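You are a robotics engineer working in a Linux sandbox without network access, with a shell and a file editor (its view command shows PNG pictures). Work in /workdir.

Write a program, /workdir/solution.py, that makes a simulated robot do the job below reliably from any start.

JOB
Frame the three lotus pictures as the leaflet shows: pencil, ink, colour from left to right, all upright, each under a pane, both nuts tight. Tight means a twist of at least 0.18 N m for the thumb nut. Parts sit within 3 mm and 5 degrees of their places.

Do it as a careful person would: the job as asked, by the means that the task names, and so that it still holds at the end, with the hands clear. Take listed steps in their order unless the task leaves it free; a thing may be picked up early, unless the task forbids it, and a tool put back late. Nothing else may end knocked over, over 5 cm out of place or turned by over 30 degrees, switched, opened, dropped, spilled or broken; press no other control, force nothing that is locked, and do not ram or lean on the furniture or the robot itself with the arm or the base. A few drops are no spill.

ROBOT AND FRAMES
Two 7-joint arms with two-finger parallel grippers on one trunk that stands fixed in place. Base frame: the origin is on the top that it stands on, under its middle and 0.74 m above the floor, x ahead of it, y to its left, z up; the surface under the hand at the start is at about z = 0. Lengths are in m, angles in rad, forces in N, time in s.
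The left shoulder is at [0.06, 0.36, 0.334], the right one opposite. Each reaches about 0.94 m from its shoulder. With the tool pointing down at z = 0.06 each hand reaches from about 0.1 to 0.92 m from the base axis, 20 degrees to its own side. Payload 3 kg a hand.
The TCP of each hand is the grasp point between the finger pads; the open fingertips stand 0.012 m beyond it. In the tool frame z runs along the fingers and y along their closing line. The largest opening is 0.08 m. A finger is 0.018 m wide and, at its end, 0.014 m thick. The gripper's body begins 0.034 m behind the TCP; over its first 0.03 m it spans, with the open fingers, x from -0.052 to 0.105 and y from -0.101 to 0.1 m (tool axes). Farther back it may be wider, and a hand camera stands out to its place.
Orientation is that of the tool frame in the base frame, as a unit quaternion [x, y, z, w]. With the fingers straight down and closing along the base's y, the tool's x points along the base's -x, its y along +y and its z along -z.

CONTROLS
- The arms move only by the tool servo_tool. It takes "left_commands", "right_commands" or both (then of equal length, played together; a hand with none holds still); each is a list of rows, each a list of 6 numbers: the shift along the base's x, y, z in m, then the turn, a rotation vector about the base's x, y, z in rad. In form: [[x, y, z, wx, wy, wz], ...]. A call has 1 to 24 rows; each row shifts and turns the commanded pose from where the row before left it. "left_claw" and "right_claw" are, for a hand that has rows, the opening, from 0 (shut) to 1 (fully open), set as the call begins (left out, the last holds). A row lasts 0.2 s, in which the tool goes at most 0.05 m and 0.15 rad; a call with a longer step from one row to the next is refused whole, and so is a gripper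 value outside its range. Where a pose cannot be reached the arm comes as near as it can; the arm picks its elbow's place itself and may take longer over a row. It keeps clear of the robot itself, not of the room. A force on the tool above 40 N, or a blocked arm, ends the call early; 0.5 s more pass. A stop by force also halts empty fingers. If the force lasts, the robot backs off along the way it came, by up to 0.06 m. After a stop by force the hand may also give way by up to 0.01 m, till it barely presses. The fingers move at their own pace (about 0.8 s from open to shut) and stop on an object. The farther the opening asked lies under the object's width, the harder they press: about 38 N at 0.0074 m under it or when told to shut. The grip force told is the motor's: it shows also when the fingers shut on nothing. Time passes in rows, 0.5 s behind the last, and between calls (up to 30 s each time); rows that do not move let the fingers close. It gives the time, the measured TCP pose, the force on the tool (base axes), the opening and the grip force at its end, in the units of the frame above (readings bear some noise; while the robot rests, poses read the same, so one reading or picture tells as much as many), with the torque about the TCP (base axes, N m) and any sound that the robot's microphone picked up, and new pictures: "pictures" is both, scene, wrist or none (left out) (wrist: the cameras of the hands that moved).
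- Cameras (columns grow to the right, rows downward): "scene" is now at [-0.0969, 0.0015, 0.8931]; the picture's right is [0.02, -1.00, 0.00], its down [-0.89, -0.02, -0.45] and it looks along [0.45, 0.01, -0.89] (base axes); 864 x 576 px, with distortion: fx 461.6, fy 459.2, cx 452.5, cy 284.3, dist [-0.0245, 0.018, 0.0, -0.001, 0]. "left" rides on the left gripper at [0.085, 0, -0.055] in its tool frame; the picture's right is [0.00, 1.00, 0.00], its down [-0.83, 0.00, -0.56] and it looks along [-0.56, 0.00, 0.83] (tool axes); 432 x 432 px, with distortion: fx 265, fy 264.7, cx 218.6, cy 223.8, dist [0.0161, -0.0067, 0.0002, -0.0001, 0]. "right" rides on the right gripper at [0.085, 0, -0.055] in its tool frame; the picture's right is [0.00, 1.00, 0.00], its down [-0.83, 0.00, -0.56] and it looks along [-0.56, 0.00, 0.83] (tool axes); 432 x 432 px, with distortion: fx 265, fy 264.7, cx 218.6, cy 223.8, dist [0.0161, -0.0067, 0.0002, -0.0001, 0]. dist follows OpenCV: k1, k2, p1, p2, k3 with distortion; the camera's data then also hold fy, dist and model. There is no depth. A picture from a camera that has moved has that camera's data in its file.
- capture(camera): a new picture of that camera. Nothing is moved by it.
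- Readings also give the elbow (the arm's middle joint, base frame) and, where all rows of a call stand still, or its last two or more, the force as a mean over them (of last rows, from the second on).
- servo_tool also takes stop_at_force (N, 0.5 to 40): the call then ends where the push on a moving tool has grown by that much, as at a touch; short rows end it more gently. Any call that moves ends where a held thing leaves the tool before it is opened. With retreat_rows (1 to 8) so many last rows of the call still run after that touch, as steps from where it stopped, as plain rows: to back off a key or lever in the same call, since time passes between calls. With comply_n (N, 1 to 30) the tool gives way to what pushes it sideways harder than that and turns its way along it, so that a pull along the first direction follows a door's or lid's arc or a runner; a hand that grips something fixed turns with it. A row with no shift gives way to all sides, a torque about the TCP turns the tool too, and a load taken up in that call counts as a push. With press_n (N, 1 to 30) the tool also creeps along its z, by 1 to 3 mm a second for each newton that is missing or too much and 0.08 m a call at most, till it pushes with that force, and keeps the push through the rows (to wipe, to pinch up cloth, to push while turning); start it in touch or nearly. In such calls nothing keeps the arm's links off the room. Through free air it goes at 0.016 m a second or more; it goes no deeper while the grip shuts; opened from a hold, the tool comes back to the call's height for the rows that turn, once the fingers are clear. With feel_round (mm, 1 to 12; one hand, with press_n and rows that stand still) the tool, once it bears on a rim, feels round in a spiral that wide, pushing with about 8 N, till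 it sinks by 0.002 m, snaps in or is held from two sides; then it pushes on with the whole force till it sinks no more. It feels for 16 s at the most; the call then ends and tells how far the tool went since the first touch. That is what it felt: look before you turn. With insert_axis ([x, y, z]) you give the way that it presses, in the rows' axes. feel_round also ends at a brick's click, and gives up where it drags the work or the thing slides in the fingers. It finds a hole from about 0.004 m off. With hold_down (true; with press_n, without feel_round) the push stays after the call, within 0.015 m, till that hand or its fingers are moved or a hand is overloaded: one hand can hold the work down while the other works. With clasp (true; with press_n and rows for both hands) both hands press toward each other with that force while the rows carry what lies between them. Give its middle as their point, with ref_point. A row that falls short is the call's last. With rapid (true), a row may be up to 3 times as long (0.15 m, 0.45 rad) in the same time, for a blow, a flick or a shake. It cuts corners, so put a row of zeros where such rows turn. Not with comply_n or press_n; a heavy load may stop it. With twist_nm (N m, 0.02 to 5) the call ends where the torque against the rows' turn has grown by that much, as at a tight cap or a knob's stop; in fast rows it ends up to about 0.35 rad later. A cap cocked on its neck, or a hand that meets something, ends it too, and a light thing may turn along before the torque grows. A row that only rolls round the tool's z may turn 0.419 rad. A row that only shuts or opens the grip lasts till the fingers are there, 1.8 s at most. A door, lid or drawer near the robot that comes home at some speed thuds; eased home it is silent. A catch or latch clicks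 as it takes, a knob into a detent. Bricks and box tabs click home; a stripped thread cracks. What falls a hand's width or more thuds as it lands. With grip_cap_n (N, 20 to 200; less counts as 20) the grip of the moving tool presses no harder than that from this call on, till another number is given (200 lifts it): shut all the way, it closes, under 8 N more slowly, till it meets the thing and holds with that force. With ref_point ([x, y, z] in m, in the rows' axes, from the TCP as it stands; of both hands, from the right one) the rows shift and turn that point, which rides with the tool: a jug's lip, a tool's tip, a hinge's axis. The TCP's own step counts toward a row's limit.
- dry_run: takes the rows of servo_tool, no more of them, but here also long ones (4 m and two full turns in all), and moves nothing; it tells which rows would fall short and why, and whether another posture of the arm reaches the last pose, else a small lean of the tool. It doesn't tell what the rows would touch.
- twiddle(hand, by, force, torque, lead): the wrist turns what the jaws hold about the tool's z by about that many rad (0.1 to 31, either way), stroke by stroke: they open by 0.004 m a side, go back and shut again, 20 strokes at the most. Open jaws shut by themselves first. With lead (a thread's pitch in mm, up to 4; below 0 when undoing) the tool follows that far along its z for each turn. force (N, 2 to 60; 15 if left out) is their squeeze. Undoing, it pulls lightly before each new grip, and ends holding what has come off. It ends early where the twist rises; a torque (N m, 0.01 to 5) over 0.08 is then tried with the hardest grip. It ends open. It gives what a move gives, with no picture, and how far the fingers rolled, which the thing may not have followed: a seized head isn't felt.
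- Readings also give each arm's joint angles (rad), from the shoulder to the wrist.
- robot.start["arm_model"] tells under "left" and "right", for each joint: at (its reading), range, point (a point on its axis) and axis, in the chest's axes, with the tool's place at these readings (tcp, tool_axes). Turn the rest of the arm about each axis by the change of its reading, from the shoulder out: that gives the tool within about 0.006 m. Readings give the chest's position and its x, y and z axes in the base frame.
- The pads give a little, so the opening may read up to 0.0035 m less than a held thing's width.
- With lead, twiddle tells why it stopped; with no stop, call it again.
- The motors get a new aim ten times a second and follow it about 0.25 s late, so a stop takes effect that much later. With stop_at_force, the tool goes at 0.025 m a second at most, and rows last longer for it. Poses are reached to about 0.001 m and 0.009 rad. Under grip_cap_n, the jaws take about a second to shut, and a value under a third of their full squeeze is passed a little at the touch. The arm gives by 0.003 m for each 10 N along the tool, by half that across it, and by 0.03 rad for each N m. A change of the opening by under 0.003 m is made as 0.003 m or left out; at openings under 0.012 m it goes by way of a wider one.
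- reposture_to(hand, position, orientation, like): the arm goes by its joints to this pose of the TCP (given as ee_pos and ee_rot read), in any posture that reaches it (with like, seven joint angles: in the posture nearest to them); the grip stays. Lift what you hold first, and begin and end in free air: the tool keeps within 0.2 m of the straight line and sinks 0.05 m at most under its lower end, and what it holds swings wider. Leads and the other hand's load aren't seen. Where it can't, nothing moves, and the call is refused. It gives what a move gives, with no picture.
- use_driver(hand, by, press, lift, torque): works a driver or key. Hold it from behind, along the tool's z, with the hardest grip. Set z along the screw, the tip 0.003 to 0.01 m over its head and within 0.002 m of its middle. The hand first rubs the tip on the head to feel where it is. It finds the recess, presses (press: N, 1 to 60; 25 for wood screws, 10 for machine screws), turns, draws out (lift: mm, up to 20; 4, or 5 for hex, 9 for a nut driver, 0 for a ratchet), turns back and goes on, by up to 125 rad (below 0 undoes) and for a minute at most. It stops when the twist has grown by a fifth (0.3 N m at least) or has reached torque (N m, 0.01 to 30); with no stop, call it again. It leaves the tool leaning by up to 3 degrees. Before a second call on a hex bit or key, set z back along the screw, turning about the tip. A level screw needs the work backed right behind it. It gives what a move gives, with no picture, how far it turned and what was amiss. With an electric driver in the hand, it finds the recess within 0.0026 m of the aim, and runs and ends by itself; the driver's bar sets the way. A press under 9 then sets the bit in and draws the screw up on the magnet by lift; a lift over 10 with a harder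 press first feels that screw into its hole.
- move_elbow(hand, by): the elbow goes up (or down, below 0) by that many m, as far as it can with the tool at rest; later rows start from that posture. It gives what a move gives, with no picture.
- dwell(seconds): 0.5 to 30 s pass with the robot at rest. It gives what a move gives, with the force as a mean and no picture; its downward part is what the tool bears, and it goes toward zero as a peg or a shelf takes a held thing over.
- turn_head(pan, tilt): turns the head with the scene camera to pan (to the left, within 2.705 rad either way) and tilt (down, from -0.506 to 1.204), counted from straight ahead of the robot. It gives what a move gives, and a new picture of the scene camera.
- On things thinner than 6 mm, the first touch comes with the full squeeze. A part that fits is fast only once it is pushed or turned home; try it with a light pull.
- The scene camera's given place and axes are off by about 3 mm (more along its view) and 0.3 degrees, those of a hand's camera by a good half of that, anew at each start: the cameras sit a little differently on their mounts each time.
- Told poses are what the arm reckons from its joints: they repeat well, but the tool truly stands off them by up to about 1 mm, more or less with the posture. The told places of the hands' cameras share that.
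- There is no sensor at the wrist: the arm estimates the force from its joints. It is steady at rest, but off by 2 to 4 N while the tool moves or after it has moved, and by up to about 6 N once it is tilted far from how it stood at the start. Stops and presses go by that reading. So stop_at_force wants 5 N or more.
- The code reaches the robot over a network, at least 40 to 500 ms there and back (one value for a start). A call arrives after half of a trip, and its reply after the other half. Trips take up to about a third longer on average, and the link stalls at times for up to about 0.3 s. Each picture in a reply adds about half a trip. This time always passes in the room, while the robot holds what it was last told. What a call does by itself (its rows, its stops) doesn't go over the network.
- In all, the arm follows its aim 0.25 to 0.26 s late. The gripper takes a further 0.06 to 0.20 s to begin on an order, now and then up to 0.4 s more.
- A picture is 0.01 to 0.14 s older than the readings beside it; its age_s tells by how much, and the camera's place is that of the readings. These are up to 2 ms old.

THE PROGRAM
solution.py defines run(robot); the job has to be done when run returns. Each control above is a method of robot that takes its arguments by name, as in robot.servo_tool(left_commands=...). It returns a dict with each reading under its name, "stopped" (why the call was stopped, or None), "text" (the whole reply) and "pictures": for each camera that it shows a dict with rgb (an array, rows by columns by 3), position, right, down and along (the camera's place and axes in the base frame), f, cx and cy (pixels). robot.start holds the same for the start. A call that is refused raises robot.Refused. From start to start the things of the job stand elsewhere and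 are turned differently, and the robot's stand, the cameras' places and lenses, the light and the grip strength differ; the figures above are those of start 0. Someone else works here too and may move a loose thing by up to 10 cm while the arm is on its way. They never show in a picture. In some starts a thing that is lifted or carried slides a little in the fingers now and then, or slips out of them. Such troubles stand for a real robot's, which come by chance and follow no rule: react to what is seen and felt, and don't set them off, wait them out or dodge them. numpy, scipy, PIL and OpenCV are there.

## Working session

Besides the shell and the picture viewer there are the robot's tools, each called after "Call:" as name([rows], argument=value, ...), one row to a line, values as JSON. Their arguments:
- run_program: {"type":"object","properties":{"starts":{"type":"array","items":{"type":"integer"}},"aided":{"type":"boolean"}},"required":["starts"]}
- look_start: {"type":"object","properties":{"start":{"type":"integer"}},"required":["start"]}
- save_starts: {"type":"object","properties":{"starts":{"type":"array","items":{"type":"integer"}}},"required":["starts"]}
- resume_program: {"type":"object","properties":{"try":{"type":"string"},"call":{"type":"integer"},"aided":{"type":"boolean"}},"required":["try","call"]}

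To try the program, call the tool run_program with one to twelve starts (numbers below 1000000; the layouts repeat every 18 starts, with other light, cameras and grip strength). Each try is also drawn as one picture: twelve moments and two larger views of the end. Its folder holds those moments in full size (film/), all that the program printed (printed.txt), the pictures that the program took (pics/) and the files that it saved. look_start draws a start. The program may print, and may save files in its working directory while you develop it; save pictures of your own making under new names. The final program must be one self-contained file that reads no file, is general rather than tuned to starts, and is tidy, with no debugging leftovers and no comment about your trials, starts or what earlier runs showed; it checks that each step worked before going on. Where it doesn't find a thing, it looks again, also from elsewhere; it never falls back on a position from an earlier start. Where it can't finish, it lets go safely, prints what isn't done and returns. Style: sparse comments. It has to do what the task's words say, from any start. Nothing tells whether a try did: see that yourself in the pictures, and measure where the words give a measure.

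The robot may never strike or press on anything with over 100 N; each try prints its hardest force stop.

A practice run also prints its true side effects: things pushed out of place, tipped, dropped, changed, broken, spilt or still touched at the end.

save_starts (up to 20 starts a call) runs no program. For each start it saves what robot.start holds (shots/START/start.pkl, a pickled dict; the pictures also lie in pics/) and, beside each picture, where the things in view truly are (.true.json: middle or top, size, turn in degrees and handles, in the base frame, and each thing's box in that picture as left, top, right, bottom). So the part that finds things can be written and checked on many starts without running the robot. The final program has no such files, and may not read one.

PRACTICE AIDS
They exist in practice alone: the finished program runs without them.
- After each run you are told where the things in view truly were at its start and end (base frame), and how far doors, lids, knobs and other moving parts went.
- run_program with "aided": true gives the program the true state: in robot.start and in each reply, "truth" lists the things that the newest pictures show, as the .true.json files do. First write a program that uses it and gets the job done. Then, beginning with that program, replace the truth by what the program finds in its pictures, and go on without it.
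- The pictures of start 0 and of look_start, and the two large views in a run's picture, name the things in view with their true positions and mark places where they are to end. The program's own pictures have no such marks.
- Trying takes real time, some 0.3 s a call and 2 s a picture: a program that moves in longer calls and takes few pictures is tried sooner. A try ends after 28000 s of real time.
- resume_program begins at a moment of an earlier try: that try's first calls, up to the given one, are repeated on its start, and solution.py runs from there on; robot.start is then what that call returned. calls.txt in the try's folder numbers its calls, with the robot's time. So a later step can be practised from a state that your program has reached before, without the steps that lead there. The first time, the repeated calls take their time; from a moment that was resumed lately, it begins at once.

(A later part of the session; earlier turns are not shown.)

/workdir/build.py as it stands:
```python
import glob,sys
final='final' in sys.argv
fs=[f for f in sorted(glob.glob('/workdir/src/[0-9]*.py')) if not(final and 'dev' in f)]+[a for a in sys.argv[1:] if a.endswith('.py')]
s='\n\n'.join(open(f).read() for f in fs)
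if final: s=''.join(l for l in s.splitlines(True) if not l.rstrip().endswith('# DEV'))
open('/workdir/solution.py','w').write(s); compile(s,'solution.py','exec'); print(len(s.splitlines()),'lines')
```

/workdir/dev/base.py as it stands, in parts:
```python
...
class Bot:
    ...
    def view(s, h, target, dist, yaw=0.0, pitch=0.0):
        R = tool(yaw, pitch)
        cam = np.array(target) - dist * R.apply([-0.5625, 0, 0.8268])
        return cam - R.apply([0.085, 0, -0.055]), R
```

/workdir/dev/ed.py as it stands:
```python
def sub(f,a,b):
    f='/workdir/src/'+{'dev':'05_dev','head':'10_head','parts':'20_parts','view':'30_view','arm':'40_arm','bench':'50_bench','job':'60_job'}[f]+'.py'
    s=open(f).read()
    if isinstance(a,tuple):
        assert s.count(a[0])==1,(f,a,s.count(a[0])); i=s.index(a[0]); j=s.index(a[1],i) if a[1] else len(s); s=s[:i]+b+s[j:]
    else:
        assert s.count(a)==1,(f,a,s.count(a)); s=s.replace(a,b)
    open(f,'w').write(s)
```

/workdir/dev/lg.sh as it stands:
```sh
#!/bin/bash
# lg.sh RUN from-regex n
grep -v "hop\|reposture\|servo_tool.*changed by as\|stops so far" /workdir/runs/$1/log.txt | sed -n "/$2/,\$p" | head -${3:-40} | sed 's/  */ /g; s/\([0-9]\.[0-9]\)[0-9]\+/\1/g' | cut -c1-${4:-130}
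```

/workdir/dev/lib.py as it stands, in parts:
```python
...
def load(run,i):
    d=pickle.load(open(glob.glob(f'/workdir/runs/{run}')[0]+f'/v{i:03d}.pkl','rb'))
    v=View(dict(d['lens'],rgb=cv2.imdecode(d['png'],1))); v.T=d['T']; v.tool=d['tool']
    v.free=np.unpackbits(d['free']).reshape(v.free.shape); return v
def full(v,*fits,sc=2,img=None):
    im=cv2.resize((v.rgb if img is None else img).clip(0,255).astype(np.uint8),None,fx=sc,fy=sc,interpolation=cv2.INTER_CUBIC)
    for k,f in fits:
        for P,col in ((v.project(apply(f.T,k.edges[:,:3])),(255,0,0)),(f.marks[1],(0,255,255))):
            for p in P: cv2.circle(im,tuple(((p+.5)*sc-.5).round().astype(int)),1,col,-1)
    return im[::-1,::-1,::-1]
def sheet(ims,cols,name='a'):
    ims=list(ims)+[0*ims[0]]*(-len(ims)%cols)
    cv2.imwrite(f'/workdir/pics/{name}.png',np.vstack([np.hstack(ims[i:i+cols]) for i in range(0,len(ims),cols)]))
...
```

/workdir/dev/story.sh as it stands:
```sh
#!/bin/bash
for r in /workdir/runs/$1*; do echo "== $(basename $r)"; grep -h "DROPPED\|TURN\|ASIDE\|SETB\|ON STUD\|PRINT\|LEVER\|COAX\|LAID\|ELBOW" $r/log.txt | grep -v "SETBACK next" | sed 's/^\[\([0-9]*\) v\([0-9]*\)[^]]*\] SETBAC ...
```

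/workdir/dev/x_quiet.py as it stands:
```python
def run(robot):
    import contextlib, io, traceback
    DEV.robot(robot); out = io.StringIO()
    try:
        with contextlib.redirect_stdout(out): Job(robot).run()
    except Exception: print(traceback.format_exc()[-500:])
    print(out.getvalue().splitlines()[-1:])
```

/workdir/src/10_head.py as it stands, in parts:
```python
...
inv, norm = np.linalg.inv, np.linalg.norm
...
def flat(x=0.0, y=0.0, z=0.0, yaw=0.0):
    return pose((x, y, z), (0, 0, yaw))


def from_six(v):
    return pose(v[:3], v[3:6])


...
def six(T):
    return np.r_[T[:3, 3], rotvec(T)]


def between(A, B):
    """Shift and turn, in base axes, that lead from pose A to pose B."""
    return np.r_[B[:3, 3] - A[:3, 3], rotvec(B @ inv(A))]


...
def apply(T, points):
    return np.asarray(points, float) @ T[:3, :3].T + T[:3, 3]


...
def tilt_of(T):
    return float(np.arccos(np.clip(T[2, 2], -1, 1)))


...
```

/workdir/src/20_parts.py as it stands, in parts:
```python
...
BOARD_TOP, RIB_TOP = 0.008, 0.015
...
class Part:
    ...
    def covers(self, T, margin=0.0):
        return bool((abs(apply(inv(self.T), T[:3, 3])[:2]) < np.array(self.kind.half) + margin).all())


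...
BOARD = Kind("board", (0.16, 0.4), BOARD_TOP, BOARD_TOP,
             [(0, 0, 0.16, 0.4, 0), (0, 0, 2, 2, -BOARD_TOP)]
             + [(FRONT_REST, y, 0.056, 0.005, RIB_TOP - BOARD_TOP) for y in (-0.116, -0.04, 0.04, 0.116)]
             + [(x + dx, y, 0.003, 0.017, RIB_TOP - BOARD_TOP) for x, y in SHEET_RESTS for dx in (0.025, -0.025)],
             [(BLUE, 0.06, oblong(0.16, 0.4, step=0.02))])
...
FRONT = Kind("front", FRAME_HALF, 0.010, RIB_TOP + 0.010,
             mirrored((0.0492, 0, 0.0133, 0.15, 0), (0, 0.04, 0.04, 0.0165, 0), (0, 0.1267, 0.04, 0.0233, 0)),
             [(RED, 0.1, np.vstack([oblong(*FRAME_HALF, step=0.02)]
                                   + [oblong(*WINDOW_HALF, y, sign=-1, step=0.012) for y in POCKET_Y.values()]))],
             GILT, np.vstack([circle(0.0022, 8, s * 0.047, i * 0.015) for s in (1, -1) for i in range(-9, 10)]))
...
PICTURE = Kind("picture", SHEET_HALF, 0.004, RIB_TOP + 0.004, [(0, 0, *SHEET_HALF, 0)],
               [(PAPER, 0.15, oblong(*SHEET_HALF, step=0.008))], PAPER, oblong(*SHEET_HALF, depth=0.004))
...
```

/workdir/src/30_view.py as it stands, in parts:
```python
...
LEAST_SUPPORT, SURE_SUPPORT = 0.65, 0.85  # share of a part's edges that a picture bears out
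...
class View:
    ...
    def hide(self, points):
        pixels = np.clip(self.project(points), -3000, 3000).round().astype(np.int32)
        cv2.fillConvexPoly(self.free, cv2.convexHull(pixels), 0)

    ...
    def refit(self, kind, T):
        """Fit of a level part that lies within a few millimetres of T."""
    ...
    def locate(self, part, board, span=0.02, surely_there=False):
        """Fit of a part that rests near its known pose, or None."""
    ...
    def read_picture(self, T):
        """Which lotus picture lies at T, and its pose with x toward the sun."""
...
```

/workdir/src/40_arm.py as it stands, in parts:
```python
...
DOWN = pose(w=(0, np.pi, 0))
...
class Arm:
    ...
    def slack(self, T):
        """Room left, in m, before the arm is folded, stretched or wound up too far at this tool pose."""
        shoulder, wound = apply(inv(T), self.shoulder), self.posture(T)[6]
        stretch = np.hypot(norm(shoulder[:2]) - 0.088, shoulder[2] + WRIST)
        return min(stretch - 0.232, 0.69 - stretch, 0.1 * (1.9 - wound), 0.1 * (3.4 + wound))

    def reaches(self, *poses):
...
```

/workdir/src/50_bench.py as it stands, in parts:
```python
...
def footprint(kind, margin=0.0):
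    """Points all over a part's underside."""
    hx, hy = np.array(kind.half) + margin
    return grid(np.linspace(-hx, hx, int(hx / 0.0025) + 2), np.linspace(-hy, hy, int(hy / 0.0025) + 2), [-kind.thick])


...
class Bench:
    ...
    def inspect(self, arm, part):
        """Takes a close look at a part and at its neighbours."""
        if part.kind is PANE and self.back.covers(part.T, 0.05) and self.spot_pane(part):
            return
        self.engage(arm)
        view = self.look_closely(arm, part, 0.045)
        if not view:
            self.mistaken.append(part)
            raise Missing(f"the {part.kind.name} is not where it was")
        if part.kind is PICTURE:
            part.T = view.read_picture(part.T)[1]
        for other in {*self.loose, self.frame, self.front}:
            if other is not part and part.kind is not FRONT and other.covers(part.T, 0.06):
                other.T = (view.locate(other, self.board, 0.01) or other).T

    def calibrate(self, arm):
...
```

Call:
run_program(starts=[52])

```text
start 52: the program ran to its end; ended at 369 s after 257 calls; force stops 0; side effects: none; picture: runs/050_start52/film.png
truly, at the start (base frame, m): frame back middle [0.235, 0.037, 0.029], turned -90.0 degrees; pencil picture middle [0.367, 0.25, 0.017], turned -90.0 degrees; acrylic pane middle [0.363, -0.18, 0.017], turned -90.0 degrees; ink picture middle [0.237, 0.357, 0.017], turned -90.0 degrees; acrylic pane middle [0.232, -0.283, 0.017], turned -90.0 degrees; colour picture middle [0.237, 0.252, 0.017], turned -90.0 degrees; acrylic pane middle [0.233, -0.178, 0.017], turned -90.0 degrees; frame front middle [0.4, 0.035, 0.02], turned -90.0 degrees; thumb nut middle [0.333, 0.422, 0.015], turned -63.0 degrees; thumb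 nut middle [0.32, -0.296, 0.015], turned -153.0 degrees; framing leaflet middle [0.608, 0.049, 0.133], turned -91.0 degrees; framing board middle [0.32, 0.036, 0.008], turned -90.0 degrees
truly, at the end (base frame, m): frame back middle [0.235, 0.037, 0.029], turned -90.0 degrees; pencil picture middle [0.367, 0.25, 0.017], turned -90.0 degrees; acrylic pane middle [0.363, -0.18, 0.017], turned -90.0 degrees; ink picture middle [0.237, 0.357, 0.017], turned -90.0 degrees; acrylic pane middle [0.232, -0.283, 0.017], turned -90.0 degrees; colour picture middle [0.237, 0.252, 0.017], turned -90.0 degrees; acrylic pane middle [0.233, -0.178, 0.017], turned -90.0 degrees; frame front middle [0.4, 0.035, 0.02], turned -90.0 degrees; thumb nut middle [0.333, 0.422, 0.015], turned -63.0 degrees; thumb nut middle [0.32, -0.296, 0.015], turned -153.0 degrees; framing board middle [0.32, 0.036, 0.008], turned -90.0 degrees; framing leaflet middle [0.608, 0.049, 0.133], turned -91.0 degrees
0.25 0.4 0.5 36* 36* 36* 36* 36* 36* 36* the left hand did not arrive (out of rea
0.25 0.4 0.25 37* 37* 37* 37* 37* 37* 38* 38* the left hand did not arrive (out of rea
0.25 0.32 0.5 34* 34* 34* 33* 33* 33* 33* 33* 33* the left hand did not arrive (out of rea
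0.25 0.32 0.25 34* 34* 34* 34* 34* 34* 34* 34* 35* 35* the left hand did not arrive (out of rea
0.25 0.22 0.5 33 32 32 32 31 32 31 31* 31* 30* 30* 30* 30*
0.25 0.22 0.25 32* 33* 33* 33* 32* 32* 32* 32* 32* 32* 32* 32* 32*
0.33 0.38 0.5 36 36 35 35 35 35 35* 36* 36* 37* 37* 38* 42*
0.33 0.38 0.25 36 36 36 36* 36* 36* 36* 37* 37* 38* 38* 39* 39*
0.33 0.27 0.5 33 33 32 32 32 32 32 32 33* 33* 33* 33* 33*
0.33 0.27 0.25 34 34 33 34 34 34 33* 34* 34* 34* 34* 34* 35*
0.42 0.35 0.5 36 35 35 34 34 34 34 35 35 36 36 36* 37*
0.42 0.35 0.25 35 35 35 35 35 35 35 36 36 37 37 38 38
0.42 0.22 0.5 32 32 31 31 31 30 31 31 31 32 32 33 33
0.42 0.22 0.25 32 31 31 31 31 31 31 32 32 32 33 33 33
```

```bash
cd /workdir/dev && sed -n 84,112p ../runs/049_start52/log.txt | sed 's/  */ /g; s/\([0-9]\.[0-9][0-9]\)[0-9]\+/\1/g' | cut -c1-150; cat > t6.py <<'EOF'
from lib import *
v=load('049_start52',27)
board=Part(BOARD,flat(0.32,0.036,BOARD_TOP))
T=flat(0.238,0.235,0.019,np.pi)
for T in (flat(0.238,0.235,0.019,np.pi),flat(0.236,0.233,0.019,0)):
    f=v.locate(Part(PICTURE,T,'colour'),board,0.01); g=v.refit(PICTURE,T)
    print(six(f.T)*1e3,f.support,six(g.T)*1e3,g.support, six(v.read_picture(g.T)[1]), v.debug)
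sheet([full(v,(PICTURE,f),sc=1),full(v,(PICTURE,g),sc=1)],2)
EOF
python t6.py
```

```text
[135 v23 234s] scene back 0.80 (232 38 0)
[135 v23 234s] scene front 0.70 (396 34 -1)
[135 v23 234s] found ink 0.72 (283 246 -10)
[135 v23 234s] found colour 0.72 (237 231 178)
[135 v23 234s] found nut 0.85 (317 -294 -1)
[135 v23 234s] found nut 0.84 (335 417 -1)
[135 v23 234s] found pane 0.88 (232 -178 -1)
[135 v23 234s] found pane 0.86 (230 -282 -1)
[135 v23 234s] found pane 0.84 (360 -178 -1)
[137 v23 240s] reposture_to left [261.3 36.7 127. ] F [1.1, 0.8, 0.5] [0.39 0.09 0.48 2.56 0.44 0.88 0.54] w 0.08 
[139 v24 241s] sight left back [234.53 37.12 27.04 -0.08 -0.09 -7.73] moved [ 2.53 -0.88 0.04 -0.08 -0.09 -7.73] 0.98
[141 v24 245s] reposture_to left [313.8 245.8 119.8] F [0.4, -0.1, -0.3] [ 0.31 -0.08 0.04 2.79 0.21 0.92 0.18] w 0.08 
[143 v25 246s] sight left picture [284.37 246.37 21.41 -5.14 228.86 -82.1 ] moved [ 0.47 -0.34 2.41 15.84 228.4 100.47] 1.00
[143 v25 246s] best picture [ 236.7 233.45 18.84 74.75 -47.02 3116.87] 0.72
[143 v25 246s] BRING picture ink left
[145 v26 250s] sight left picture [284.39 246.4 21.61 -5.33 230.08 -82.05] moved [ 0.02 0.03 0.2 -0.14 1.22 0.06] 1.00
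[147 v26 258s] at grip [ 0.51 0.18 -0.65] [ -2.78 0. 11. 500. 0. ] 0.06 0.0
[148 v26 260s] shut 541 15.7
[152 v26 261s] DROPPED picture [ 64.2 205.04 22.51]
[153 v26 266s] servo_tool left [317.7 236.7 45. ] F [0.9, 0.7, -2.2] [-0.19 0.11 0.07] w 0.06 dev drop
[153 v26 266s] SETBACK the picture slipped out of the fingers
[153 v26 266s] fell [287.66 246.17 18.76 31.24 185.92 -11.89]
[159 v26 273s] reposture_to left [317.3 245.5 119.3] F [-0.3, -0.4, -1.2] [ 0.3 -0.07 0.04 2.78 0.21 0.92 0.17] w 0.07 
[161 v27 275s] sight left picture [301.25 242.77 22.03 2.32 61.87 -66.28] moved [ 13.59 -3.39 3.27 -34.66 -122.96 -53.39] 1.00
[161 v27 275s] best picture [ 244.55 230.67 48.61 -207.55 -38.52 3110.46] 0.83
[161 v27 275s] ASIDE picture
[163 v27 280s] reposture_to left [274.2 229.7 148.7] F [-0.1, 0.9, -1.4] [ 0.35 -0.27 0.08 2.88 0.26 1.01 0.24] w 0.08 
[165 v28 281s] sight left picture [ 238.02 234.53 33.39 83.17 583.29 3084.6 ] moved [ -6.53 3.87 -15.22 -397.35 189.61 -1.76] 0.88
[165 v28 281s] tight picture
   best picture [ 237.42  232.48   20.13  148.19 -161.6  3093.91] 0.81
[ 237.42  232.48   20.13  148.19 -161.6  3093.91] 0.8076923076923077 [ 235.76  233.04   19.03    0.01    0.   3128.54] 0.6111111111111112 [ 0.24  0.23  0.02 -0.    0.   -0.01] (np.float32(0.5506799), np.float32(0.06719351), np.float32(0.062378604), np.float32(0.057594262))
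   best picture [ 244.87  230.62   48.43   34.38 -112.86  -30.2 ] 0.78
[ 244.87  230.62   48.43   34.38 -112.86  -30.2 ] 0.7777777777777778 [235.75 233.04  19.03  -0.     0.01 -13.06] 0.6111111111111112 [ 0.24  0.23  0.02 -0.    0.   -0.01] (np.float32(0.55070823), np.float32(0.06720764), np.float32(0.057554986), np.float32(0.06225271))
```

View /workdir/pics/a.png

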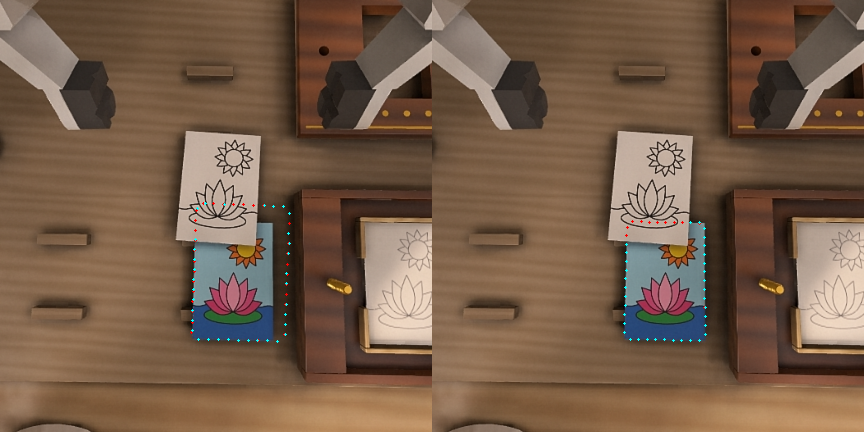

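```bash
cd /workdir && cp -r src src_old7 && cd dev && cat > e2.py <<'EOF'
from ed import sub
sub('bench','''        for other in {*self.loose, self.frame, self.front}:
            if other is not part and part.kind is not FRONT and other.covers(part.T, 0.06):
                other.T = (view.locate(other, self.board, 0.01) or other).T
''','''        if part.kind.sheet:
            view.hide(apply(part.T, footprint(part.kind, 0.001)))
        for other in {*self.loose, self.frame, self.front}:
            if other is not part and part.kind is not FRONT and other.covers(part.T, 0.06):
                fit = view.locate(other, self.board, 0.01)
                if fit and (fit.support > SURE_SUPPORT or norm(between(other.T, fit.T)[:3]) < 0.012):
                    other.T = fit.T
''')
sub('arm','''        return min(stretch - 0.232, 0.69 - stretch, 0.1 * (1.9 - wound), 0.1 * (3.4 + wound))
''','''        inward_limit = 3.4 if tilt_of(T @ DOWN) < 0.2 else 2.5
        return min(stretch - 0.232, 0.69 - stretch, 0.1 * (1.9 - wound), 0.1 * (inward_limit + wound))
''')
EOF
python e2.py && cat > t6.py <<'EOF'
from lib import *
v=load('049_start52',27)
board=Part(BOARD,flat(0.32,0.036,BOARD_TOP))
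ink=from_six(np.array([301.25,242.77,22.03,2.32,61.87,-66.28])/1e3)
v.hide(apply(ink,footprint(PICTURE,0.001)))
for T in (flat(0.238,0.235,0.019,np.pi),flat(0.236,0.233,0.019,0),from_six(np.array([236.7,233.45,18.84,74.75,-47.02,3116.87])/1e3)):
    f=v.locate(Part(PICTURE,T,'colour'),board,0.01)
    print(six(f.T)*1e3,f.support)
EOF
python t6.py
```

```text
[ 235.74  233.04   19.02    0.      0.   3128.4 ] 1.0
[235.74 233.04  19.02  -0.     0.   -13.2 ] 1.0
[ 235.74  233.04   19.02    0.      0.   3128.39] 1.0
```

```bash
cd /workdir && python build.py dev/x_quiet.py
```

```text
1465 lines
```

Call:
run_program(starts=[58,59,60,61,62,63,64,65,66,67,68,69])

```text
start 58: the program ran to its end; ended at 2765 s after 1833 calls; force stops 2, the hardest at 123 N; side effects: none; picture: runs/051_start58/film.png
truly, at the start (base frame, m): frame back middle [0.207, 0.066, 0.029], turned 118.0 degrees; pencil picture middle [0.382, 0.287, 0.017], turned -90.0 degrees; acrylic pane middle [0.38, -0.143, 0.017], turned -90.0 degrees; ink picture middle [0.253, 0.393, 0.017], turned -90.0 degrees; acrylic pane middle [0.249, -0.247, 0.017], turned -90.0 degrees; colour picture middle [0.252, 0.288, 0.017], turned -90.0 degrees; acrylic pane middle [0.25, -0.142, 0.017], turned -90.0 degrees; frame front middle [0.416, 0.072, 0.02], turned -90.0 degrees; thumb nut middle [0.36, 0.425, 0.015], turned 107.0 degrees; thumb nut middle [0.404, -0.202, 0.015], turned 153.0 degrees; framing leaflet middle [0.623, 0.098, 0.133], turned -90.0 degrees; framing board middle [0.336, 0.072, 0.008], turned -90.0 degrees
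truly, at the end (base frame, m): frame back middle [0.255, 0.066, 0.029], turned 91.0 degrees; pencil picture middle [0.254, 0.146, 0.022], turned -89.0 degrees; acrylic pane middle [0.255, 0.145, 0.026], turned -89.0 degrees; ink picture middle [0.256, 0.069, 0.02], turned -89.0 degrees; acrylic pane middle [0.255, -0.013, 0.028], turned -93.0 degrees; colour picture middle [0.256, -0.014, 0.022], turned -89.0 degrees; acrylic pane middle [0.256, 0.066, 0.024], turned -89.0 degrees; frame front middle [0.373, 0.067, 0.027], turned -89.0 degrees; thumb nut middle [0.36, 0.424, 0.015], turned 107.0 degrees; thumb nut middle [0.405, -0.203, 0.015], turned 153.0 degrees; framing leaflet middle [0.623, 0.098, 0.133], turned -90.0 degrees
['Not done: frame front, left thumb nut, right thumb nut']

start 59: the program ran to its end; ended at 1051 s after 666 calls; force stops 0; side effects: none; picture: runs/051_start59/film.png
truly, at the start (base frame, m): frame back middle [0.187, 0.049, 0.029], turned -72.0 degrees; pencil picture middle [0.392, 0.245, 0.017], turned -92.0 degrees; acrylic pane middle [0.378, -0.185, 0.017], turned -92.0 degrees; ink picture middle [0.265, 0.354, 0.017], turned -92.0 degrees; acrylic pane middle [0.244, -0.286, 0.017], turned -92.0 degrees; colour picture middle [0.262, 0.249, 0.017], turned -92.0 degrees; acrylic pane middle [0.248, -0.181, 0.017], turned -92.0 degrees; frame front middle [0.42, 0.029, 0.02], turned -92.0 degrees; thumb nut middle [0.323, 0.426, 0.015], turned 93.0 degrees; thumb nut middle [0.392, -0.252, 0.015], turned -30.0 degrees; framing leaflet middle [0.625, 0.03, 0.133], turned -90.0 degrees; framing board middle [0.34, 0.031, 0.008], turned -92.0 degrees
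truly, at the end (base frame, m): frame back middle [0.334, 0.032, 0.033], turned -91.0 degrees; pencil picture middle [0.394, 0.247, 0.017], turned -92.0 degrees; acrylic pane middle [0.378, -0.185, 0.017], turned -92.0 degrees; ink picture middle [0.265, 0.354, 0.017], turned -92.0 degrees; acrylic pane middle [0.244, -0.286, 0.017], turned -92.0 degrees; colour picture middle [0.262, 0.249, 0.017], turned -92.0 degrees; acrylic pane middle [0.248, -0.181, 0.017], turned -92.0 degrees; frame front middle [0.483, 0.028, 0.019], turned -91.0 degrees; thumb nut middle [0.323, 0.426, 0.015], turned 93.0 degrees; thumb nut middle [0.392, -0.252, 0.015], turned -30.0 degrees
['Not done: pencil picture, ink picture, colour picture, pane on the pencil picture, pane on the ink picture, pane on the colour picture, frame front, left thumb nut, right thumb nut']

start 60: the program ran to its end; ended at 1165 s after 555 calls; force stops 1, the hardest at 40 N; side effects: none; picture: runs/051_start60/film.png
truly, at the start (base frame, m): frame back middle [0.27, -0.07, 0.029], turned -90.0 degrees; pencil picture middle [0.4, 0.145, 0.017], turned -90.0 degrees; acrylic pane middle [0.4, -0.285, 0.017], turned -90.0 degrees; ink picture middle [0.27, 0.25, 0.017], turned -90.0 degrees; acrylic pane middle [0.27, -0.39, 0.017], turned -90.0 degrees; colour picture middle [0.27, 0.145, 0.017], turned -90.0 degrees; acrylic pane middle [0.27, -0.285, 0.017], turned -90.0 degrees; frame front middle [0.435, -0.07, 0.02], turned -90.0 degrees; thumb nut middle [0.313, 0.337, 0.011], turned 26.0 degrees; thumb nut middle [0.408, -0.36, 0.015], turned 71.0 degrees; framing leaflet middle [0.625, -0.07, 0.133], turned -90.0 degrees; framing board middle [0.355, -0.07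, 0.008], turned -90.0 degrees
truly, at the end (base frame, m): frame back middle [0.272, -0.066, 0.029], turned -90.0 degrees; pencil picture middle [0.271, 0.015, 0.022], turned -90.0 degrees; acrylic pane middle [0.272, 0.014, 0.026], turned -90.0 degrees; ink picture middle [0.272, -0.065, 0.022], turned -90.0 degrees; acrylic pane middle [0.273, -0.146, 0.026], turned -90.0 degrees; colour picture middle [0.273, -0.145, 0.022], turned -90.0 degrees; acrylic pane middle [0.272, -0.066, 0.026], turned -89.0 degrees; frame front middle [0.272, -0.066, 0.032], turned -90.0 degrees; thumb nut middle [0.271, 0.066, 0.044], turned 19.0 degrees; thumb nut middle [0.273, -0.198, 0.044], turned 52.0 degrees
['The pictures are framed.']

start 61: the program ran to its end; ended at 1190 s after 524 calls; force stops 0; side effects: none; picture: runs/051_start61/film.png
truly, at the start (base frame, m): frame back middle [0.212, 0.092, 0.029], turned 128.0 degrees; pencil picture middle [0.4, 0.295, 0.017], turned -90.0 degrees; acrylic pane middle [0.4, -0.135, 0.017], turned -90.0 degrees; ink picture middle [0.27, 0.4, 0.017], turned -90.0 degrees; acrylic pane middle [0.27, -0.24, 0.017], turned -90.0 degrees; colour picture middle [0.27, 0.295, 0.017], turned -90.0 degrees; acrylic pane middle [0.27, -0.135, 0.017], turned -90.0 degrees; frame front middle [0.435, 0.08, 0.02], turned -90.0 degrees; thumb nut middle [0.373, 0.389, 0.015], turned -2.0 degrees; thumb nut middle [0.376, -0.203, 0.015], turned -38.0 degrees; framing leaflet middle [0.625, 0.08, 0.133], turned -90.0 degrees; framing board middle [0.355, 0.08, 0.008], turned -90.0 degrees
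truly, at the end (base frame, m): frame back middle [0.274, 0.074, 0.029], turned 89.0 degrees; pencil picture middle [0.276, 0.154, 0.022], turned -91.0 degrees; acrylic pane middle [0.276, 0.154, 0.026], turned -91.0 degrees; ink picture middle [0.274, 0.074, 0.022], turned -91.0 degrees; acrylic pane middle [0.273, -0.005, 0.026], turned -91.0 degrees; colour picture middle [0.273, -0.006, 0.022], turned -91.0 degrees; acrylic pane middle [0.274, 0.074, 0.026], turned -91.0 degrees; frame front middle [0.274, 0.074, 0.032], turned -91.0 degrees; thumb nut middle [0.277, 0.206, 0.044], turned -23.0 degrees; thumb nut middle [0.271, -0.058, 0.044], turned -33.0 degrees
['The pictures are framed.']

start 62: the program ran to its end; ended at 1131 s after 494 calls; force stops 0; side effects: none; picture: runs/051_start62/film.png
truly, at the start (base frame, m): frame back middle [0.182, 0.037, 0.029], turned -96.0 degrees; pencil picture middle [0.384, 0.252, 0.017], turned -92.0 degrees; acrylic pane middle [0.371, -0.178, 0.017], turned -92.0 degrees; ink picture middle [0.258, 0.361, 0.017], turned -92.0 degrees; acrylic pane middle [0.238, -0.279, 0.017], turned -92.0 degrees; colour picture middle [0.254, 0.256, 0.017], turned -92.0 degrees; acrylic pane middle [0.241, -0.174, 0.017], turned -92.0 degrees; frame front middle [0.413, 0.036, 0.02], turned -92.0 degrees; thumb nut middle [0.425, 0.42, 0.015], turned 117.0 degrees; thumb nut middle [0.404, -0.29, 0.015], turned -105.0 degrees; framing leaflet middle [0.631, 0.011, 0.133], turned -90.0 degrees
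truly, at the end (base frame, m): frame back middle [0.253, 0.04, 0.029], turned -92.0 degrees; pencil picture middle [0.256, 0.119, 0.022], turned -92.0 degrees; acrylic pane middle [0.255, 0.12, 0.026], turned -92.0 degrees; ink picture middle [0.253, 0.04, 0.022], turned -92.0 degrees; acrylic pane middle [0.251, -0.04, 0.026], turned -92.0 degrees; colour picture middle [0.251, -0.04, 0.022], turned -92.0 degrees; acrylic pane middle [0.254, 0.04, 0.026], turned -92.0 degrees; frame front middle [0.253, 0.04, 0.032], turned -92.0 degrees; thumb nut middle [0.258, 0.172, 0.044], turned 95.0 degrees; thumb nut middle [0.248, -0.092, 0.044], turned -131.0 degrees
['The pictures are framed.']

start 63: the program ran to its end; ended at 1290 s after 677 calls; force stops 0; side effects: none; picture: runs/051_start63/film.png
truly, at the start (base frame, m): frame back middle [0.181, -0.095, 0.029], turned -82.0 degrees; pencil picture middle [0.366, 0.136, 0.017], turned -87.0 degrees; acrylic pane middle [0.389, -0.294, 0.017], turned -87.0 degrees; ink picture middle [0.23, 0.234, 0.017], turned -87.0 degrees; acrylic pane middle [0.264, -0.405, 0.017], turned -87.0 degrees; colour picture middle [0.236, 0.129, 0.017], turned -87.0 degrees; acrylic pane middle [0.259, -0.301, 0.017], turned -87.0 degrees; frame front middle [0.412, -0.077, 0.02], turned -87.0 degrees; thumb nut middle [0.309, 0.343, 0.007], turned -60.0 degrees; thumb nut middle [0.343, -0.46, 0.015], turned 65.0 degrees; framing leaflet middle [0.633, -0.048, 0.133], turned -90.0 degrees; framing board middle [0.332, -0.081, 0.008], turned -87.0 degrees
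truly, at the end (base frame, m): frame back middle [0.261, -0.078, 0.029], turned -82.0 degrees; pencil picture middle [0.25, 0.002, 0.022], turned -82.0 degrees; acrylic pane middle [0.25, 0.001, 0.026], turned -82.0 degrees; ink picture middle [0.261, -0.077, 0.022], turned -82.0 degrees; acrylic pane middle [0.272, -0.157, 0.026], turned -82.0 degrees; colour picture middle [0.271, -0.157, 0.022], turned -82.0 degrees; acrylic pane middle [0.261, -0.078, 0.026], turned -82.0 degrees; frame front middle [0.261, -0.078, 0.032], turned -82.0 degrees; thumb nut middle [0.242, 0.053, 0.044], turned -78.0 degrees; thumb nut middle [0.279, -0.208, 0.044], turned 61.0 degrees
['The pictures are framed.']

start 64: the program ran to its end; ended at 1113 s after 551 calls; force stops 0; side effects: none; picture: runs/051_start64/film.png
truly, at the start (base frame, m): frame back middle [0.207, 0.062, 0.029], turned 83.0 degrees; pencil picture middle [0.393, 0.295, 0.017], turned -90.0 degrees; acrylic pane middle [0.395, -0.135, 0.017], turned -90.0 degrees; ink picture middle [0.263, 0.4, 0.017], turned -90.0 degrees; acrylic pane middle [0.265, -0.24, 0.017], turned -90.0 degrees; colour picture middle [0.263, 0.295, 0.017], turned -90.0 degrees; acrylic pane middle [0.265, -0.135, 0.017], turned -90.0 degrees; frame front middle [0.429, 0.08, 0.02], turned -90.0 degrees; thumb nut middle [0.428, 0.442, 0.015], turned 81.0 degrees; thumb nut middle [0.395, -0.287, 0.015], turned -40.0 degrees; framing leaflet middle [0.626, 0.081, 0.133], turned -91.0 degrees; framing board middle [0.349, 0.08, 0.008], turned -90.0 degrees
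truly, at the end (base frame, m): frame back middle [0.267, 0.073, 0.029], turned 90.0 degrees; pencil picture middle [0.268, 0.154, 0.022], turned -90.0 degrees; acrylic pane middle [0.268, 0.154, 0.026], turned -90.0 degrees; ink picture middle [0.268, 0.074, 0.022], turned -90.0 degrees; acrylic pane middle [0.267, -0.006, 0.026], turned -90.0 degrees; colour picture middle [0.267, -0.007, 0.022], turned -90.0 degrees; acrylic pane middle [0.267, 0.074, 0.026], turned -90.0 degrees; frame front middle [0.267, 0.073, 0.032], turned -90.0 degrees; thumb nut middle [0.268, 0.205, 0.044], turned 70.0 degrees; thumb nut middle [0.266, -0.059, 0.044], turned -58.0 degrees
['The pictures are framed.']

start 65: the program ran to its end; ended at 1996 s after 1151 calls; force stops 0; side effects: none; picture: runs/051_start65/film.png
truly, at the start (base frame, m): frame back middle [0.236, 0.033, 0.029], turned -87.0 degrees; pencil picture middle [0.357, 0.254, 0.017], turned -87.0 degrees; acrylic pane middle [0.376, -0.176, 0.017], turned -87.0 degrees; ink picture middle [0.222, 0.353, 0.017], turned -87.0 degrees; acrylic pane middle [0.25, -0.286, 0.017], turned -87.0 degrees; colour picture middle [0.227, 0.248, 0.017], turned -87.0 degrees; acrylic pane middle [0.246, -0.181, 0.017], turned -87.0 degrees; frame front middle [0.401, 0.041, 0.02], turned -87.0 degrees; thumb nut middle [0.376, 0.406, 0.015], turned 28.0 degrees; thumb nut middle [0.356, -0.262, 0.015], turned -88.0 degrees; framing leaflet middle [0.629, -0.018, 0.133], turned -92.0 degrees; framing board middle [0.321, 0.037, 0.008], turned -87.0 degrees
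truly, at the end (base frame, m): frame back middle [0.237, 0.037, 0.029], turned -88.0 degrees; pencil picture middle [0.234, 0.117, 0.022], turned -88.0 degrees; acrylic pane middle [0.234, 0.117, 0.026], turned -88.0 degrees; ink picture middle [0.238, 0.037, 0.022], turned -88.0 degrees; acrylic pane middle [0.237, 0.037, 0.026], turned -88.0 degrees; colour picture middle [0.241, -0.043, 0.022], turned -88.0 degrees; acrylic pane middle [0.246, -0.181, 0.017], turned -87.0 degrees; frame front middle [0.401, 0.041, 0.02], turned -87.0 degrees; thumb nut middle [0.376, 0.406, 0.015], turned 28.0 degrees; thumb nut middle [0.356, -0.262, 0.015], turned -88.0 degrees
['Not done: pane on the colour picture, frame front, left thumb nut, right thumb nut']

start 66: the program ran to its end; ended at 1282 s after 584 calls; force stops 0; side effects: none; picture: runs/051_start66/film.png
truly, at the start (base frame, m): frame back middle [0.266, 0.035, 0.029], turned -90.0 degrees; pencil picture middle [0.396, 0.25, 0.017], turned -90.0 degrees; acrylic pane middle [0.397, -0.18, 0.017], turned -90.0 degrees; ink picture middle [0.265, 0.355, 0.017], turned -90.0 degrees; acrylic pane middle [0.268, -0.285, 0.017], turned -90.0 degrees; colour picture middle [0.266, 0.25, 0.017], turned -90.0 degrees; acrylic pane middle [0.267, -0.18, 0.017], turned -90.0 degrees; frame front middle [0.431, 0.036, 0.02], turned -90.0 degrees; thumb nut middle [0.358, 0.336, 0.015], turned 6.0 degrees; thumb nut middle [0.393, -0.239, 0.015], turned -34.0 degrees; framing leaflet middle [0.63, 0.026, 0.133], turned -91.0 degrees; framing board middle [0.351, 0.035, 0.008], turned -90.0 degrees
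truly, at the end (base frame, m): frame back middle [0.266, 0.032, 0.029], turned -91.0 degrees; pencil picture middle [0.267, 0.112, 0.022], turned -91.0 degrees; acrylic pane middle [0.266, 0.113, 0.026], turned -91.0 degrees; ink picture middle [0.266, 0.033, 0.022], turned -91.0 degrees; acrylic pane middle [0.265, -0.047, 0.026], turned -91.0 degrees; colour picture middle [0.266, -0.048, 0.022], turned -91.0 degrees; acrylic pane middle [0.266, 0.033, 0.026], turned -91.0 degrees; frame front middle [0.265, 0.033, 0.032], turned -91.0 degrees; thumb nut middle [0.267, 0.164, 0.044], turned -6.0 degrees; thumb nut middle [0.264, -0.1, 0.044], turned -38.0 degrees
['The pictures are framed.']

start 67: the program ran to its end; ended at 1050 s after 486 calls; force stops 0; side effects: none; picture: runs/051_start67/film.png
truly, at the start (base frame, m): frame back middle [0.266, -0.063, 0.029], turned -90.0 degrees; pencil picture middle [0.396, 0.152, 0.017], turned -90.0 degrees; acrylic pane middle [0.396, -0.278, 0.017], turned -90.0 degrees; ink picture middle [0.266, 0.257, 0.017], turned -90.0 degrees; acrylic pane middle [0.266, -0.383, 0.017], turned -90.0 degrees; colour picture middle [0.266, 0.152, 0.017], turned -90.0 degrees; acrylic pane middle [0.266, -0.278, 0.017], turned -90.0 degrees; frame front middle [0.431, -0.063, 0.02], turned -90.0 degrees; thumb nut middle [0.346, 0.336, 0.015], turned -167.0 degrees; thumb nut middle [0.373, -0.409, 0.015], turned 132.0 degrees; framing leaflet middle [0.631, 0.033, 0.133], turned -89.0 degrees; framing board middle [0.351, -0.063, 0.008], turned -90.0 degrees
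truly, at the end (base frame, m): frame back middle [0.269, -0.06, 0.029], turned -92.0 degrees; pencil picture middle [0.272, 0.021, 0.022], turned -92.0 degrees; acrylic pane middle [0.271, 0.021, 0.026], turned -92.0 degrees; ink picture middle [0.27, -0.06, 0.022], turned -92.0 degrees; acrylic pane middle [0.267, -0.139, 0.026], turned -92.0 degrees; colour picture middle [0.268, -0.139, 0.022], turned -92.0 degrees; acrylic pane middle [0.269, -0.06, 0.026], turned -92.0 degrees; frame front middle [0.269, -0.06, 0.032], turned -92.0 degrees; thumb nut middle [0.273, 0.072, 0.044], turned 169.0 degrees; thumb nut middle [0.265, -0.192, 0.044], turned 104.0 degrees
['The pictures are framed.']

start 68: the program ran to its end; ended at 1065 s after 509 calls; force stops 0; side effects: none; picture: runs/051_start68/film.png
truly, at the start (base frame, m): frame back middle [0.251, 0.075, 0.029], turned -90.0 degrees; pencil picture middle [0.382, 0.29, 0.017], turned -90.0 degrees; acrylic pane middle [0.38, -0.14, 0.017], turned -90.0 degrees; ink picture middle [0.253, 0.395, 0.017], turned -90.0 degrees; acrylic pane middle [0.25, -0.245, 0.017], turned -90.0 degrees; colour picture middle [0.252, 0.29, 0.017], turned -90.0 degrees; acrylic pane middle [0.25, -0.14, 0.017], turned -90.0 degrees; frame front middle [0.416, 0.075, 0.02], turned -90.0 degrees; thumb nut middle [0.34, 0.381, 0.015], turned -155.0 degrees; thumb nut middle [0.419, -0.199, 0.015], turned -176.0 degrees; framing leaflet middle [0.626, 0.111, 0.133], turned -88.0 degrees; framing board middle [0.336, 0.075, 0.008], turned -90.0 degrees
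truly, at the end (base frame, m): frame back middle [0.251, 0.073, 0.029], turned -90.0 degrees; pencil picture middle [0.252, 0.153, 0.022], turned -91.0 degrees; acrylic pane middle [0.252, 0.153, 0.026], turned -90.0 degrees; ink picture middle [0.252, 0.073, 0.022], turned -90.0 degrees; acrylic pane middle [0.251, -0.007, 0.026], turned -90.0 degrees; colour picture middle [0.251, -0.007, 0.022], turned -91.0 degrees; acrylic pane middle [0.252, 0.073, 0.026], turned -90.0 degrees; frame front middle [0.251, 0.073, 0.032], turned -90.0 degrees; thumb nut middle [0.252, 0.205, 0.044], turned -160.0 degrees; thumb nut middle [0.25, -0.059, 0.044], turned 137.0 degrees; framing leaflet middle [0.626, 0.111, 0.133], turned -88.0 degrees
['The pictures are framed.']

start 69: the program ran to its end; ended at 1139 s after 534 calls; force stops 0; side effects: none; picture: runs/051_start69/film.png
truly, at the start (base frame, m): frame back middle [0.224, 0.036, 0.029], turned -108.0 degrees; pencil picture middle [0.387, 0.244, 0.017], turned -90.0 degrees; acrylic pane middle [0.39, -0.186, 0.017], turned -90.0 degrees; ink picture middle [0.257, 0.348, 0.017], turned -90.0 degrees; acrylic pane middle [0.261, -0.292, 0.017], turned -90.0 degrees; colour picture middle [0.257, 0.243, 0.017], turned -90.0 degrees; acrylic pane middle [0.26, -0.187, 0.017], turned -90.0 degrees; frame front middle [0.424, 0.029, 0.02], turned -90.0 degrees; thumb nut middle [0.337, 0.346, 0.015], turned 49.0 degrees; thumb nut middle [0.429, -0.278, 0.015], turned 143.0 degrees; framing leaflet middle [0.625, 0.032, 0.133], turned -90.0 degrees
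truly, at the end (base frame, m): frame back middle [0.258, 0.022, 0.029], turned -91.0 degrees; pencil picture middle [0.26, 0.103, 0.022], turned -91.0 degrees; acrylic pane middle [0.26, 0.102, 0.026], turned -91.0 degrees; ink picture middle [0.259, 0.023, 0.022], turned -91.0 degrees; acrylic pane middle [0.257, -0.058, 0.026], turned -91.0 degrees; colour picture middle [0.257, -0.057, 0.022], turned -91.0 degrees; acrylic pane middle [0.259, 0.022, 0.026], turned -91.0 degrees; frame front middle [0.258, 0.022, 0.032], turned -91.0 degrees; thumb nut middle [0.261, 0.154, 0.044], turned 18.0 degrees; thumb nut middle [0.255, -0.11, 0.044], turned 125.0 degrees
['The pictures are framed.']
```

```bash
cd /workdir; dev/story.sh 051 900
```

```text
== 051_start58
ASIDE back LAID pencil picture LAID ink picture LAID colour picture slip@209 LAID pencil pane LAID ink pane slip@310 LAID colour pane <392v50 left hand did not arrive (stopped in row 4 (left hand): the > <510v60 front does not go in> <622v68 front does not go in> <724v76 front does not go in> <836v84 front does not go in> <954v92 front does not go in> <1064v100 front does not go in> <1162v108 front does not go in> <1273v116 front does not go in> slip@1312 ASIDE front <1446v130 front does not go in> slip@1465 slip@1480 <1594v142 front does not go in> slip@1613 slip@1701 ASIDE front slip@1719 ASIDE front slip@1826 

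== 051_start59
ELBOW ELBOW ELBOW ELBOW ELBOW ELBOW ASIDE front ASIDE back <94v22 frame is not where it was> <120v26 grip missed the picture> <147v31 frame is not where it was> <178v36 frame is not where it was> <208v41 frame is not where it was> <238v46 frame is not where it was> <268v51 frame is not where it was> <298v56 frame is not where it was> <328v61 frame is not where it was> <358v66 frame is not where it was> <389v71 frame is not where it was> <420v76 frame is not where it was> <451v81 frame is not where it was> <481v86 frame is not where it was> <512v91 picture sits badly in the hand> <534v94 frame is not where it was> <564v99 frame is not where it was> <594v104 frame is not where it was> <624v109 frame is not where it was> <654v114 frame is not where it was> 

== 051_start60
LAID pencil picture slip@89 <107v22 picture sits badly in the hand> LAID ink picture LAID colour picture LAID pencil pane slip@246 LAID ink pane LAID colour pane <354v47 left hand did not arrive (stopped in row 4 (left hand): the > ASIDE nut slip@407 ASIDE nut 

== 051_start61
ASIDE back LAID pencil picture LAID ink picture LAID colour picture slip@190 LEVER LAID pencil pane LAID ink pane slip@329 LAID colour pane ASIDE nut 

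== 051_start62
ASIDE back slip@75 LAID pencil picture LAID ink picture LAID colour picture LAID pencil pane slip@251 LAID ink pane LAID colour pane ASIDE nut 

== 051_start63
ASIDE back LAID pencil picture LAID ink picture LAID colour picture <187v31 pane is not where it was> <236v40 pane is not where it was> <263v45 pane is not where it was> <290v50 pane is not where it was> LAID pencil pane <363v60 pane is not where it was> LAID ink pane LAID colour pane ASIDE nut ASIDE nut 

== 051_start64
ASIDE back slip@55 ASIDE back LAID pencil picture LAID ink picture LAID colour picture LAID pencil pane LAID ink pane LAID colour pane ASIDE nut 

== 051_start65
LAID pencil picture LAID ink picture LAID colour picture slip@177 LAID pencil pane <228v33 pane is not where it was> LAID ink pane SETBACK no loose pane is in sight <368v54 pane is not where it was> <409v61 pane is not where it was> <450v68 pane is not where it was> <491v75 pane is not where it was> <536v83 pane is not where it was> <577v90 pane is not where it was> <622v98 pane is not where it was> SETBACK no loose pane is in sight <715v114 pane is not where it was> <756v121 pane is not where it was> <801v129 pane is not where it was> <842v136 pane is not where it was> <883v143 pane is not where it was> <924v150 pane is not where it was> <965v157 pane is not where it was> <1010v165 pane is not where it was> SETBACK no loose pane is in sight <1103v181 pane is not where it was> <1144v188 pane is not where it was> 

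== 051_start66
LAID pencil picture LAID ink picture LAID colour picture LAID pencil pane LAID ink pane slip@259 ASIDE pane slip@297 ASIDE pane slip@336 LAID colour pane ASIDE nut slip@494 

== 051_start67
LAID pencil picture LAID ink picture LAID colour picture slip@177 LAID pencil pane LAID ink pane LAID colour pane ASIDE nut ASIDE nut slip@405 

== 051_start68
LAID pencil picture LAID ink picture LAID colour picture slip@183 LAID pencil pane LAID ink pane LAID colour pane ASIDE nut slip@420 

== 051_start69
ASIDE back LAID pencil picture LAID ink picture LAID colour picture LAID pencil pane LAID ink pane LAID colour pane ASIDE nut <378v49 nut is not where it was> ASIDE nut 
```

```bash
cd /workdir && dev/lg.sh 051_start59 scene 70 150
```

```text
[9 v1 10s] scene board 0.4 (406 36 -1)
[9 v1 10s] scene back 0.8 (184 56 16)
[9 v1 10s] scene front 0.6 (412 36 -2)
[9 v1 10s] found ink 0.9 (264 360 -1)
[9 v1 10s] found pencil 0.9 (389 250 -1)
[9 v1 10s] found colour 0.9 (260 254 -1)
[9 v1 10s] found ink 0.7 (208 -28 17)
[9 v1 10s] found nut 0.8 (388 -243 -1)
[9 v1 10s] found nut 0.8 (322 430 -1)
[9 v1 10s] found pane 0.8 (244 -173 -1)
[9 v1 10s] found pane 0.8 (239 -277 -1)
[9 v1 10s] found pane 0.8 (371 -179 -1)
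[13 v2 18s] sight right back [186.4 48.1 23.8 -3.6 -1.7 313.7] moved [ 2.4 -7.9 -3.1 -3.3 -2.2 18.3] 0.9
[17 v3 22s] sight right back [187.7 48.5 23.8 -0.5 -3.1 313.5] moved [ 1.3 0.4 -0.0 3.2 -0.8 -0.1] 1.0
[19 v4 25s] sight right back [186.8 51.0 23.6 5.7 -6.6 310.7] moved [-0.9 2.4 -0.2 6.7 -2.5 -2.8] 0.9
[21 v5 29s] sight right back [188.4 49.5 23.7 -0.9 -0.9 311.9] moved [ 1.5 -1.4 0.1 -7.4 4.6 1.2] 0.8
[23 v6 32s] sight right back [187.4 48.1 23.6 -3.7 -0.2 311.5] moved [-0.9 -1.3 -0.0 -2.8 0.2 -0.4] 0.9
[25 v7 34s] sight right back [186.5 48.2 23.8 -3.5 -1.1 313.3] moved [-0.9 0.0 0.1 0.3 -0.8 1.8] 1.0
[25 v7 34s] calibrate right [ 0.6 0.8 -3.1 0.8 2.5 -0.1 186.8 49.3 26.9 -0.1 -0.0 313.8] res 0.2
[32 v8 44s] sight left back [185.6 51.1 29.0 -3.0 2.4 309.9] moved [-1.1 1.7 2.0 -3.2 2.0 -3.8] 0.9
[36 v9 48s] sight left back [187.5 50.1 29. -2.6 3.3 309.7] moved [ 1.8 -0.9 -0.0 0.2 0.9 -0.2] 1.0
[38 v10 52s] sight left back [187.4 49.6 28.8 0.6 2.7 308.6] moved [-0.1 -0.5 -0.1 3.3 -0.1 -1.1] 1.0
[40 v11 55s] sight left back [186.5 51.2 28.4 -2.4 0.7 308.1] moved [-0.8 1.6 -0.3 -2.7 -2.4 -0.4] 1.0
[42 v12 58s] sight left back [185.0 50.9 28.6 -0.7 1.3 309.9] moved [-1.5 -0.3 0.1 1.5 0.9 1.7] 1.0
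[44 v13 61s] sight left back [185.9 51.3 28.9 -2.5 -0.1 310.2] moved [ 0.9 0.3 0.3 -1.5 -1.7 0.3] 1.0
[44 v13 61s] calibrate left [ -1.4 -0.9 1.5 -2.8 0.2 -0.0 185.8 49.8 27.0 -2.9 1.7 309.7] res 0.3
[44 v13 61s] ASIDE front
[48 v14 66s] sight left front [418.4 28.2 25.7 -0.6 -0.1 -36.8] moved [ 3.6 -1.1 0.7 -0.6 -0.1 12.3] 1.0
[50 v15 68s] sight left front [418.2 28.4 25.6 0.0 -0.5 -37.2] moved [-0.2 0.1 -0.1 0.6 -0.4 -0.4] 1.0
[52 v15 74s] at grip [-0.1 -0.1 0.1] [ 7.2 40. 6.4 300. 0. ] 0.0 0.0
[53 v15 75s] shut 327 22.3
[62 v16 87s] sight left front [482.0 27.9 25.3 -0.4 71.3 -28.3 ] moved [-6.9 0.1 -6.1 3.6 71.8 2.3] 1.0
[62 v16 87s] ASIDE back
[66 v17 92s] sight left back [185.6 49.3 27.3 -2.5 -4.2 310.1 ] moved [-0.2 -0.5 0.2 1.3 -5.8 0.3] 0.9
[68 v18 94s] sight left back [185.5 49.3 27.1 0.1 -4.9 310.6] moved [-0.0 -0.0 -0.1 2.7 -0.2 0.5] 0.8
[71 v18 101s] at grip [ 0.3 -0.0 -0.2] [ 25.2 -40. 6.4 -0. 0. ] 0.0 0.0
[72 v18 102s] shut 232 22.3
[81 v19 117s] sight left back [332.6 31.5 32.1 -4.0 -79.8 -21.6] moved [ -1.1 0.5 -2.5 -11.5 -83.4 0.7] 1.0
[85 v20 121s] sight left picture [390.5 244.6 19.1 -0. -0.0 -36.5] moved [-2.2 0.7 0.1 -0. -0.0 -8.6] 1.0
[85 v20 121s] BRING picture pencil left
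[87 v21 123s] sight left picture [390.5 244.5 19.2 -0.0 -0.1 -37.3] moved [ 0. -0.1 0.1 -0.0 -0.1 -0.8] 1.0
[89 v21 128s] at grip [ 0.7 -0.0 0.1] [ -2.7 0. 11. 500. 0. ] 0.0 0.0
[90 v21 129s] shut 540 18.2
[94 v22 134s] hold [-0.2 0.1 0.1 2.8 3.5 0.6 ] 1.0 19
[94 v22 134s] SETBACK the frame is not where it was
[106 v23 156s] scene board 0.6 (340 34 -2)
[106 v23 156s] scene back 0.6 (336 30 -2)
[106 v23 156s] scene front 0.5 (476 30 -1)
[106 v23 156s] found ink 0.9 (267 352 -2)
[106 v23 156s] found pencil 0.9 (459 241 -2)
[106 v23 156s] found colour 0.9 (263 246 -2)
[106 v23 156s] found nut 0.8 (391 -250 -2)
[106 v23 156s] found nut 0.8 (324 422 -2)
[106 v23 156s] found pane 0.8 (245 -180 -2)
[106 v23 156s] found pane 0.8 (242 -284 -2)
[106 v23 156s] found pane 0.8 (375 -185 -2)
[110 v24 163s] sight left back [332.7 31.5 32.1 -3.9 -78.7 -22.2] moved [ -3.2 1.5 5.1 -5.8 -78.6 26.9] 1.0
[114 v25 167s] sight left picture [460.3 242.8 16.8 1.0 91.5 -30.5] moved [ 0.5 1.1 -2.2 2.7 91.5 6.5] 1.0
[114 v25 167s] BRING picture pencil left
[116 v26 169s] best picture [463.0 236.6 8.9 -35.1 -50.3 -49.8] 0.6
[116 v26 169s] sight left picture [463.0 236.6 8.9 -35.1 -50.3 -49.8] moved [ 2.6 -6.2 -7.8 -39.2 -141.3 -17.6] 0.6
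[119 v26 177s] at grip [0.7 0.0 4.5] [ -2.7 0. 11. 500. 0. ] 0.0 0.0
[120 v26 178s] shut 457 1.4
[120 v26 178s] SETBACK the grip missed the picture
[128 v27 188s] scene board 0.6 (340 32 -2)
[128 v27 188s] scene back 0.6 (336 30 -2)
[128 v27 188s] scene front 0.5 (476 30 -1)
[128 v27 188s] found ink 0.9 (267 352 -2)
[128 v27 188s] found pencil 0.9 (458 315 7)
[128 v27 188s] found colour 0.9 (263 246 -2)
```

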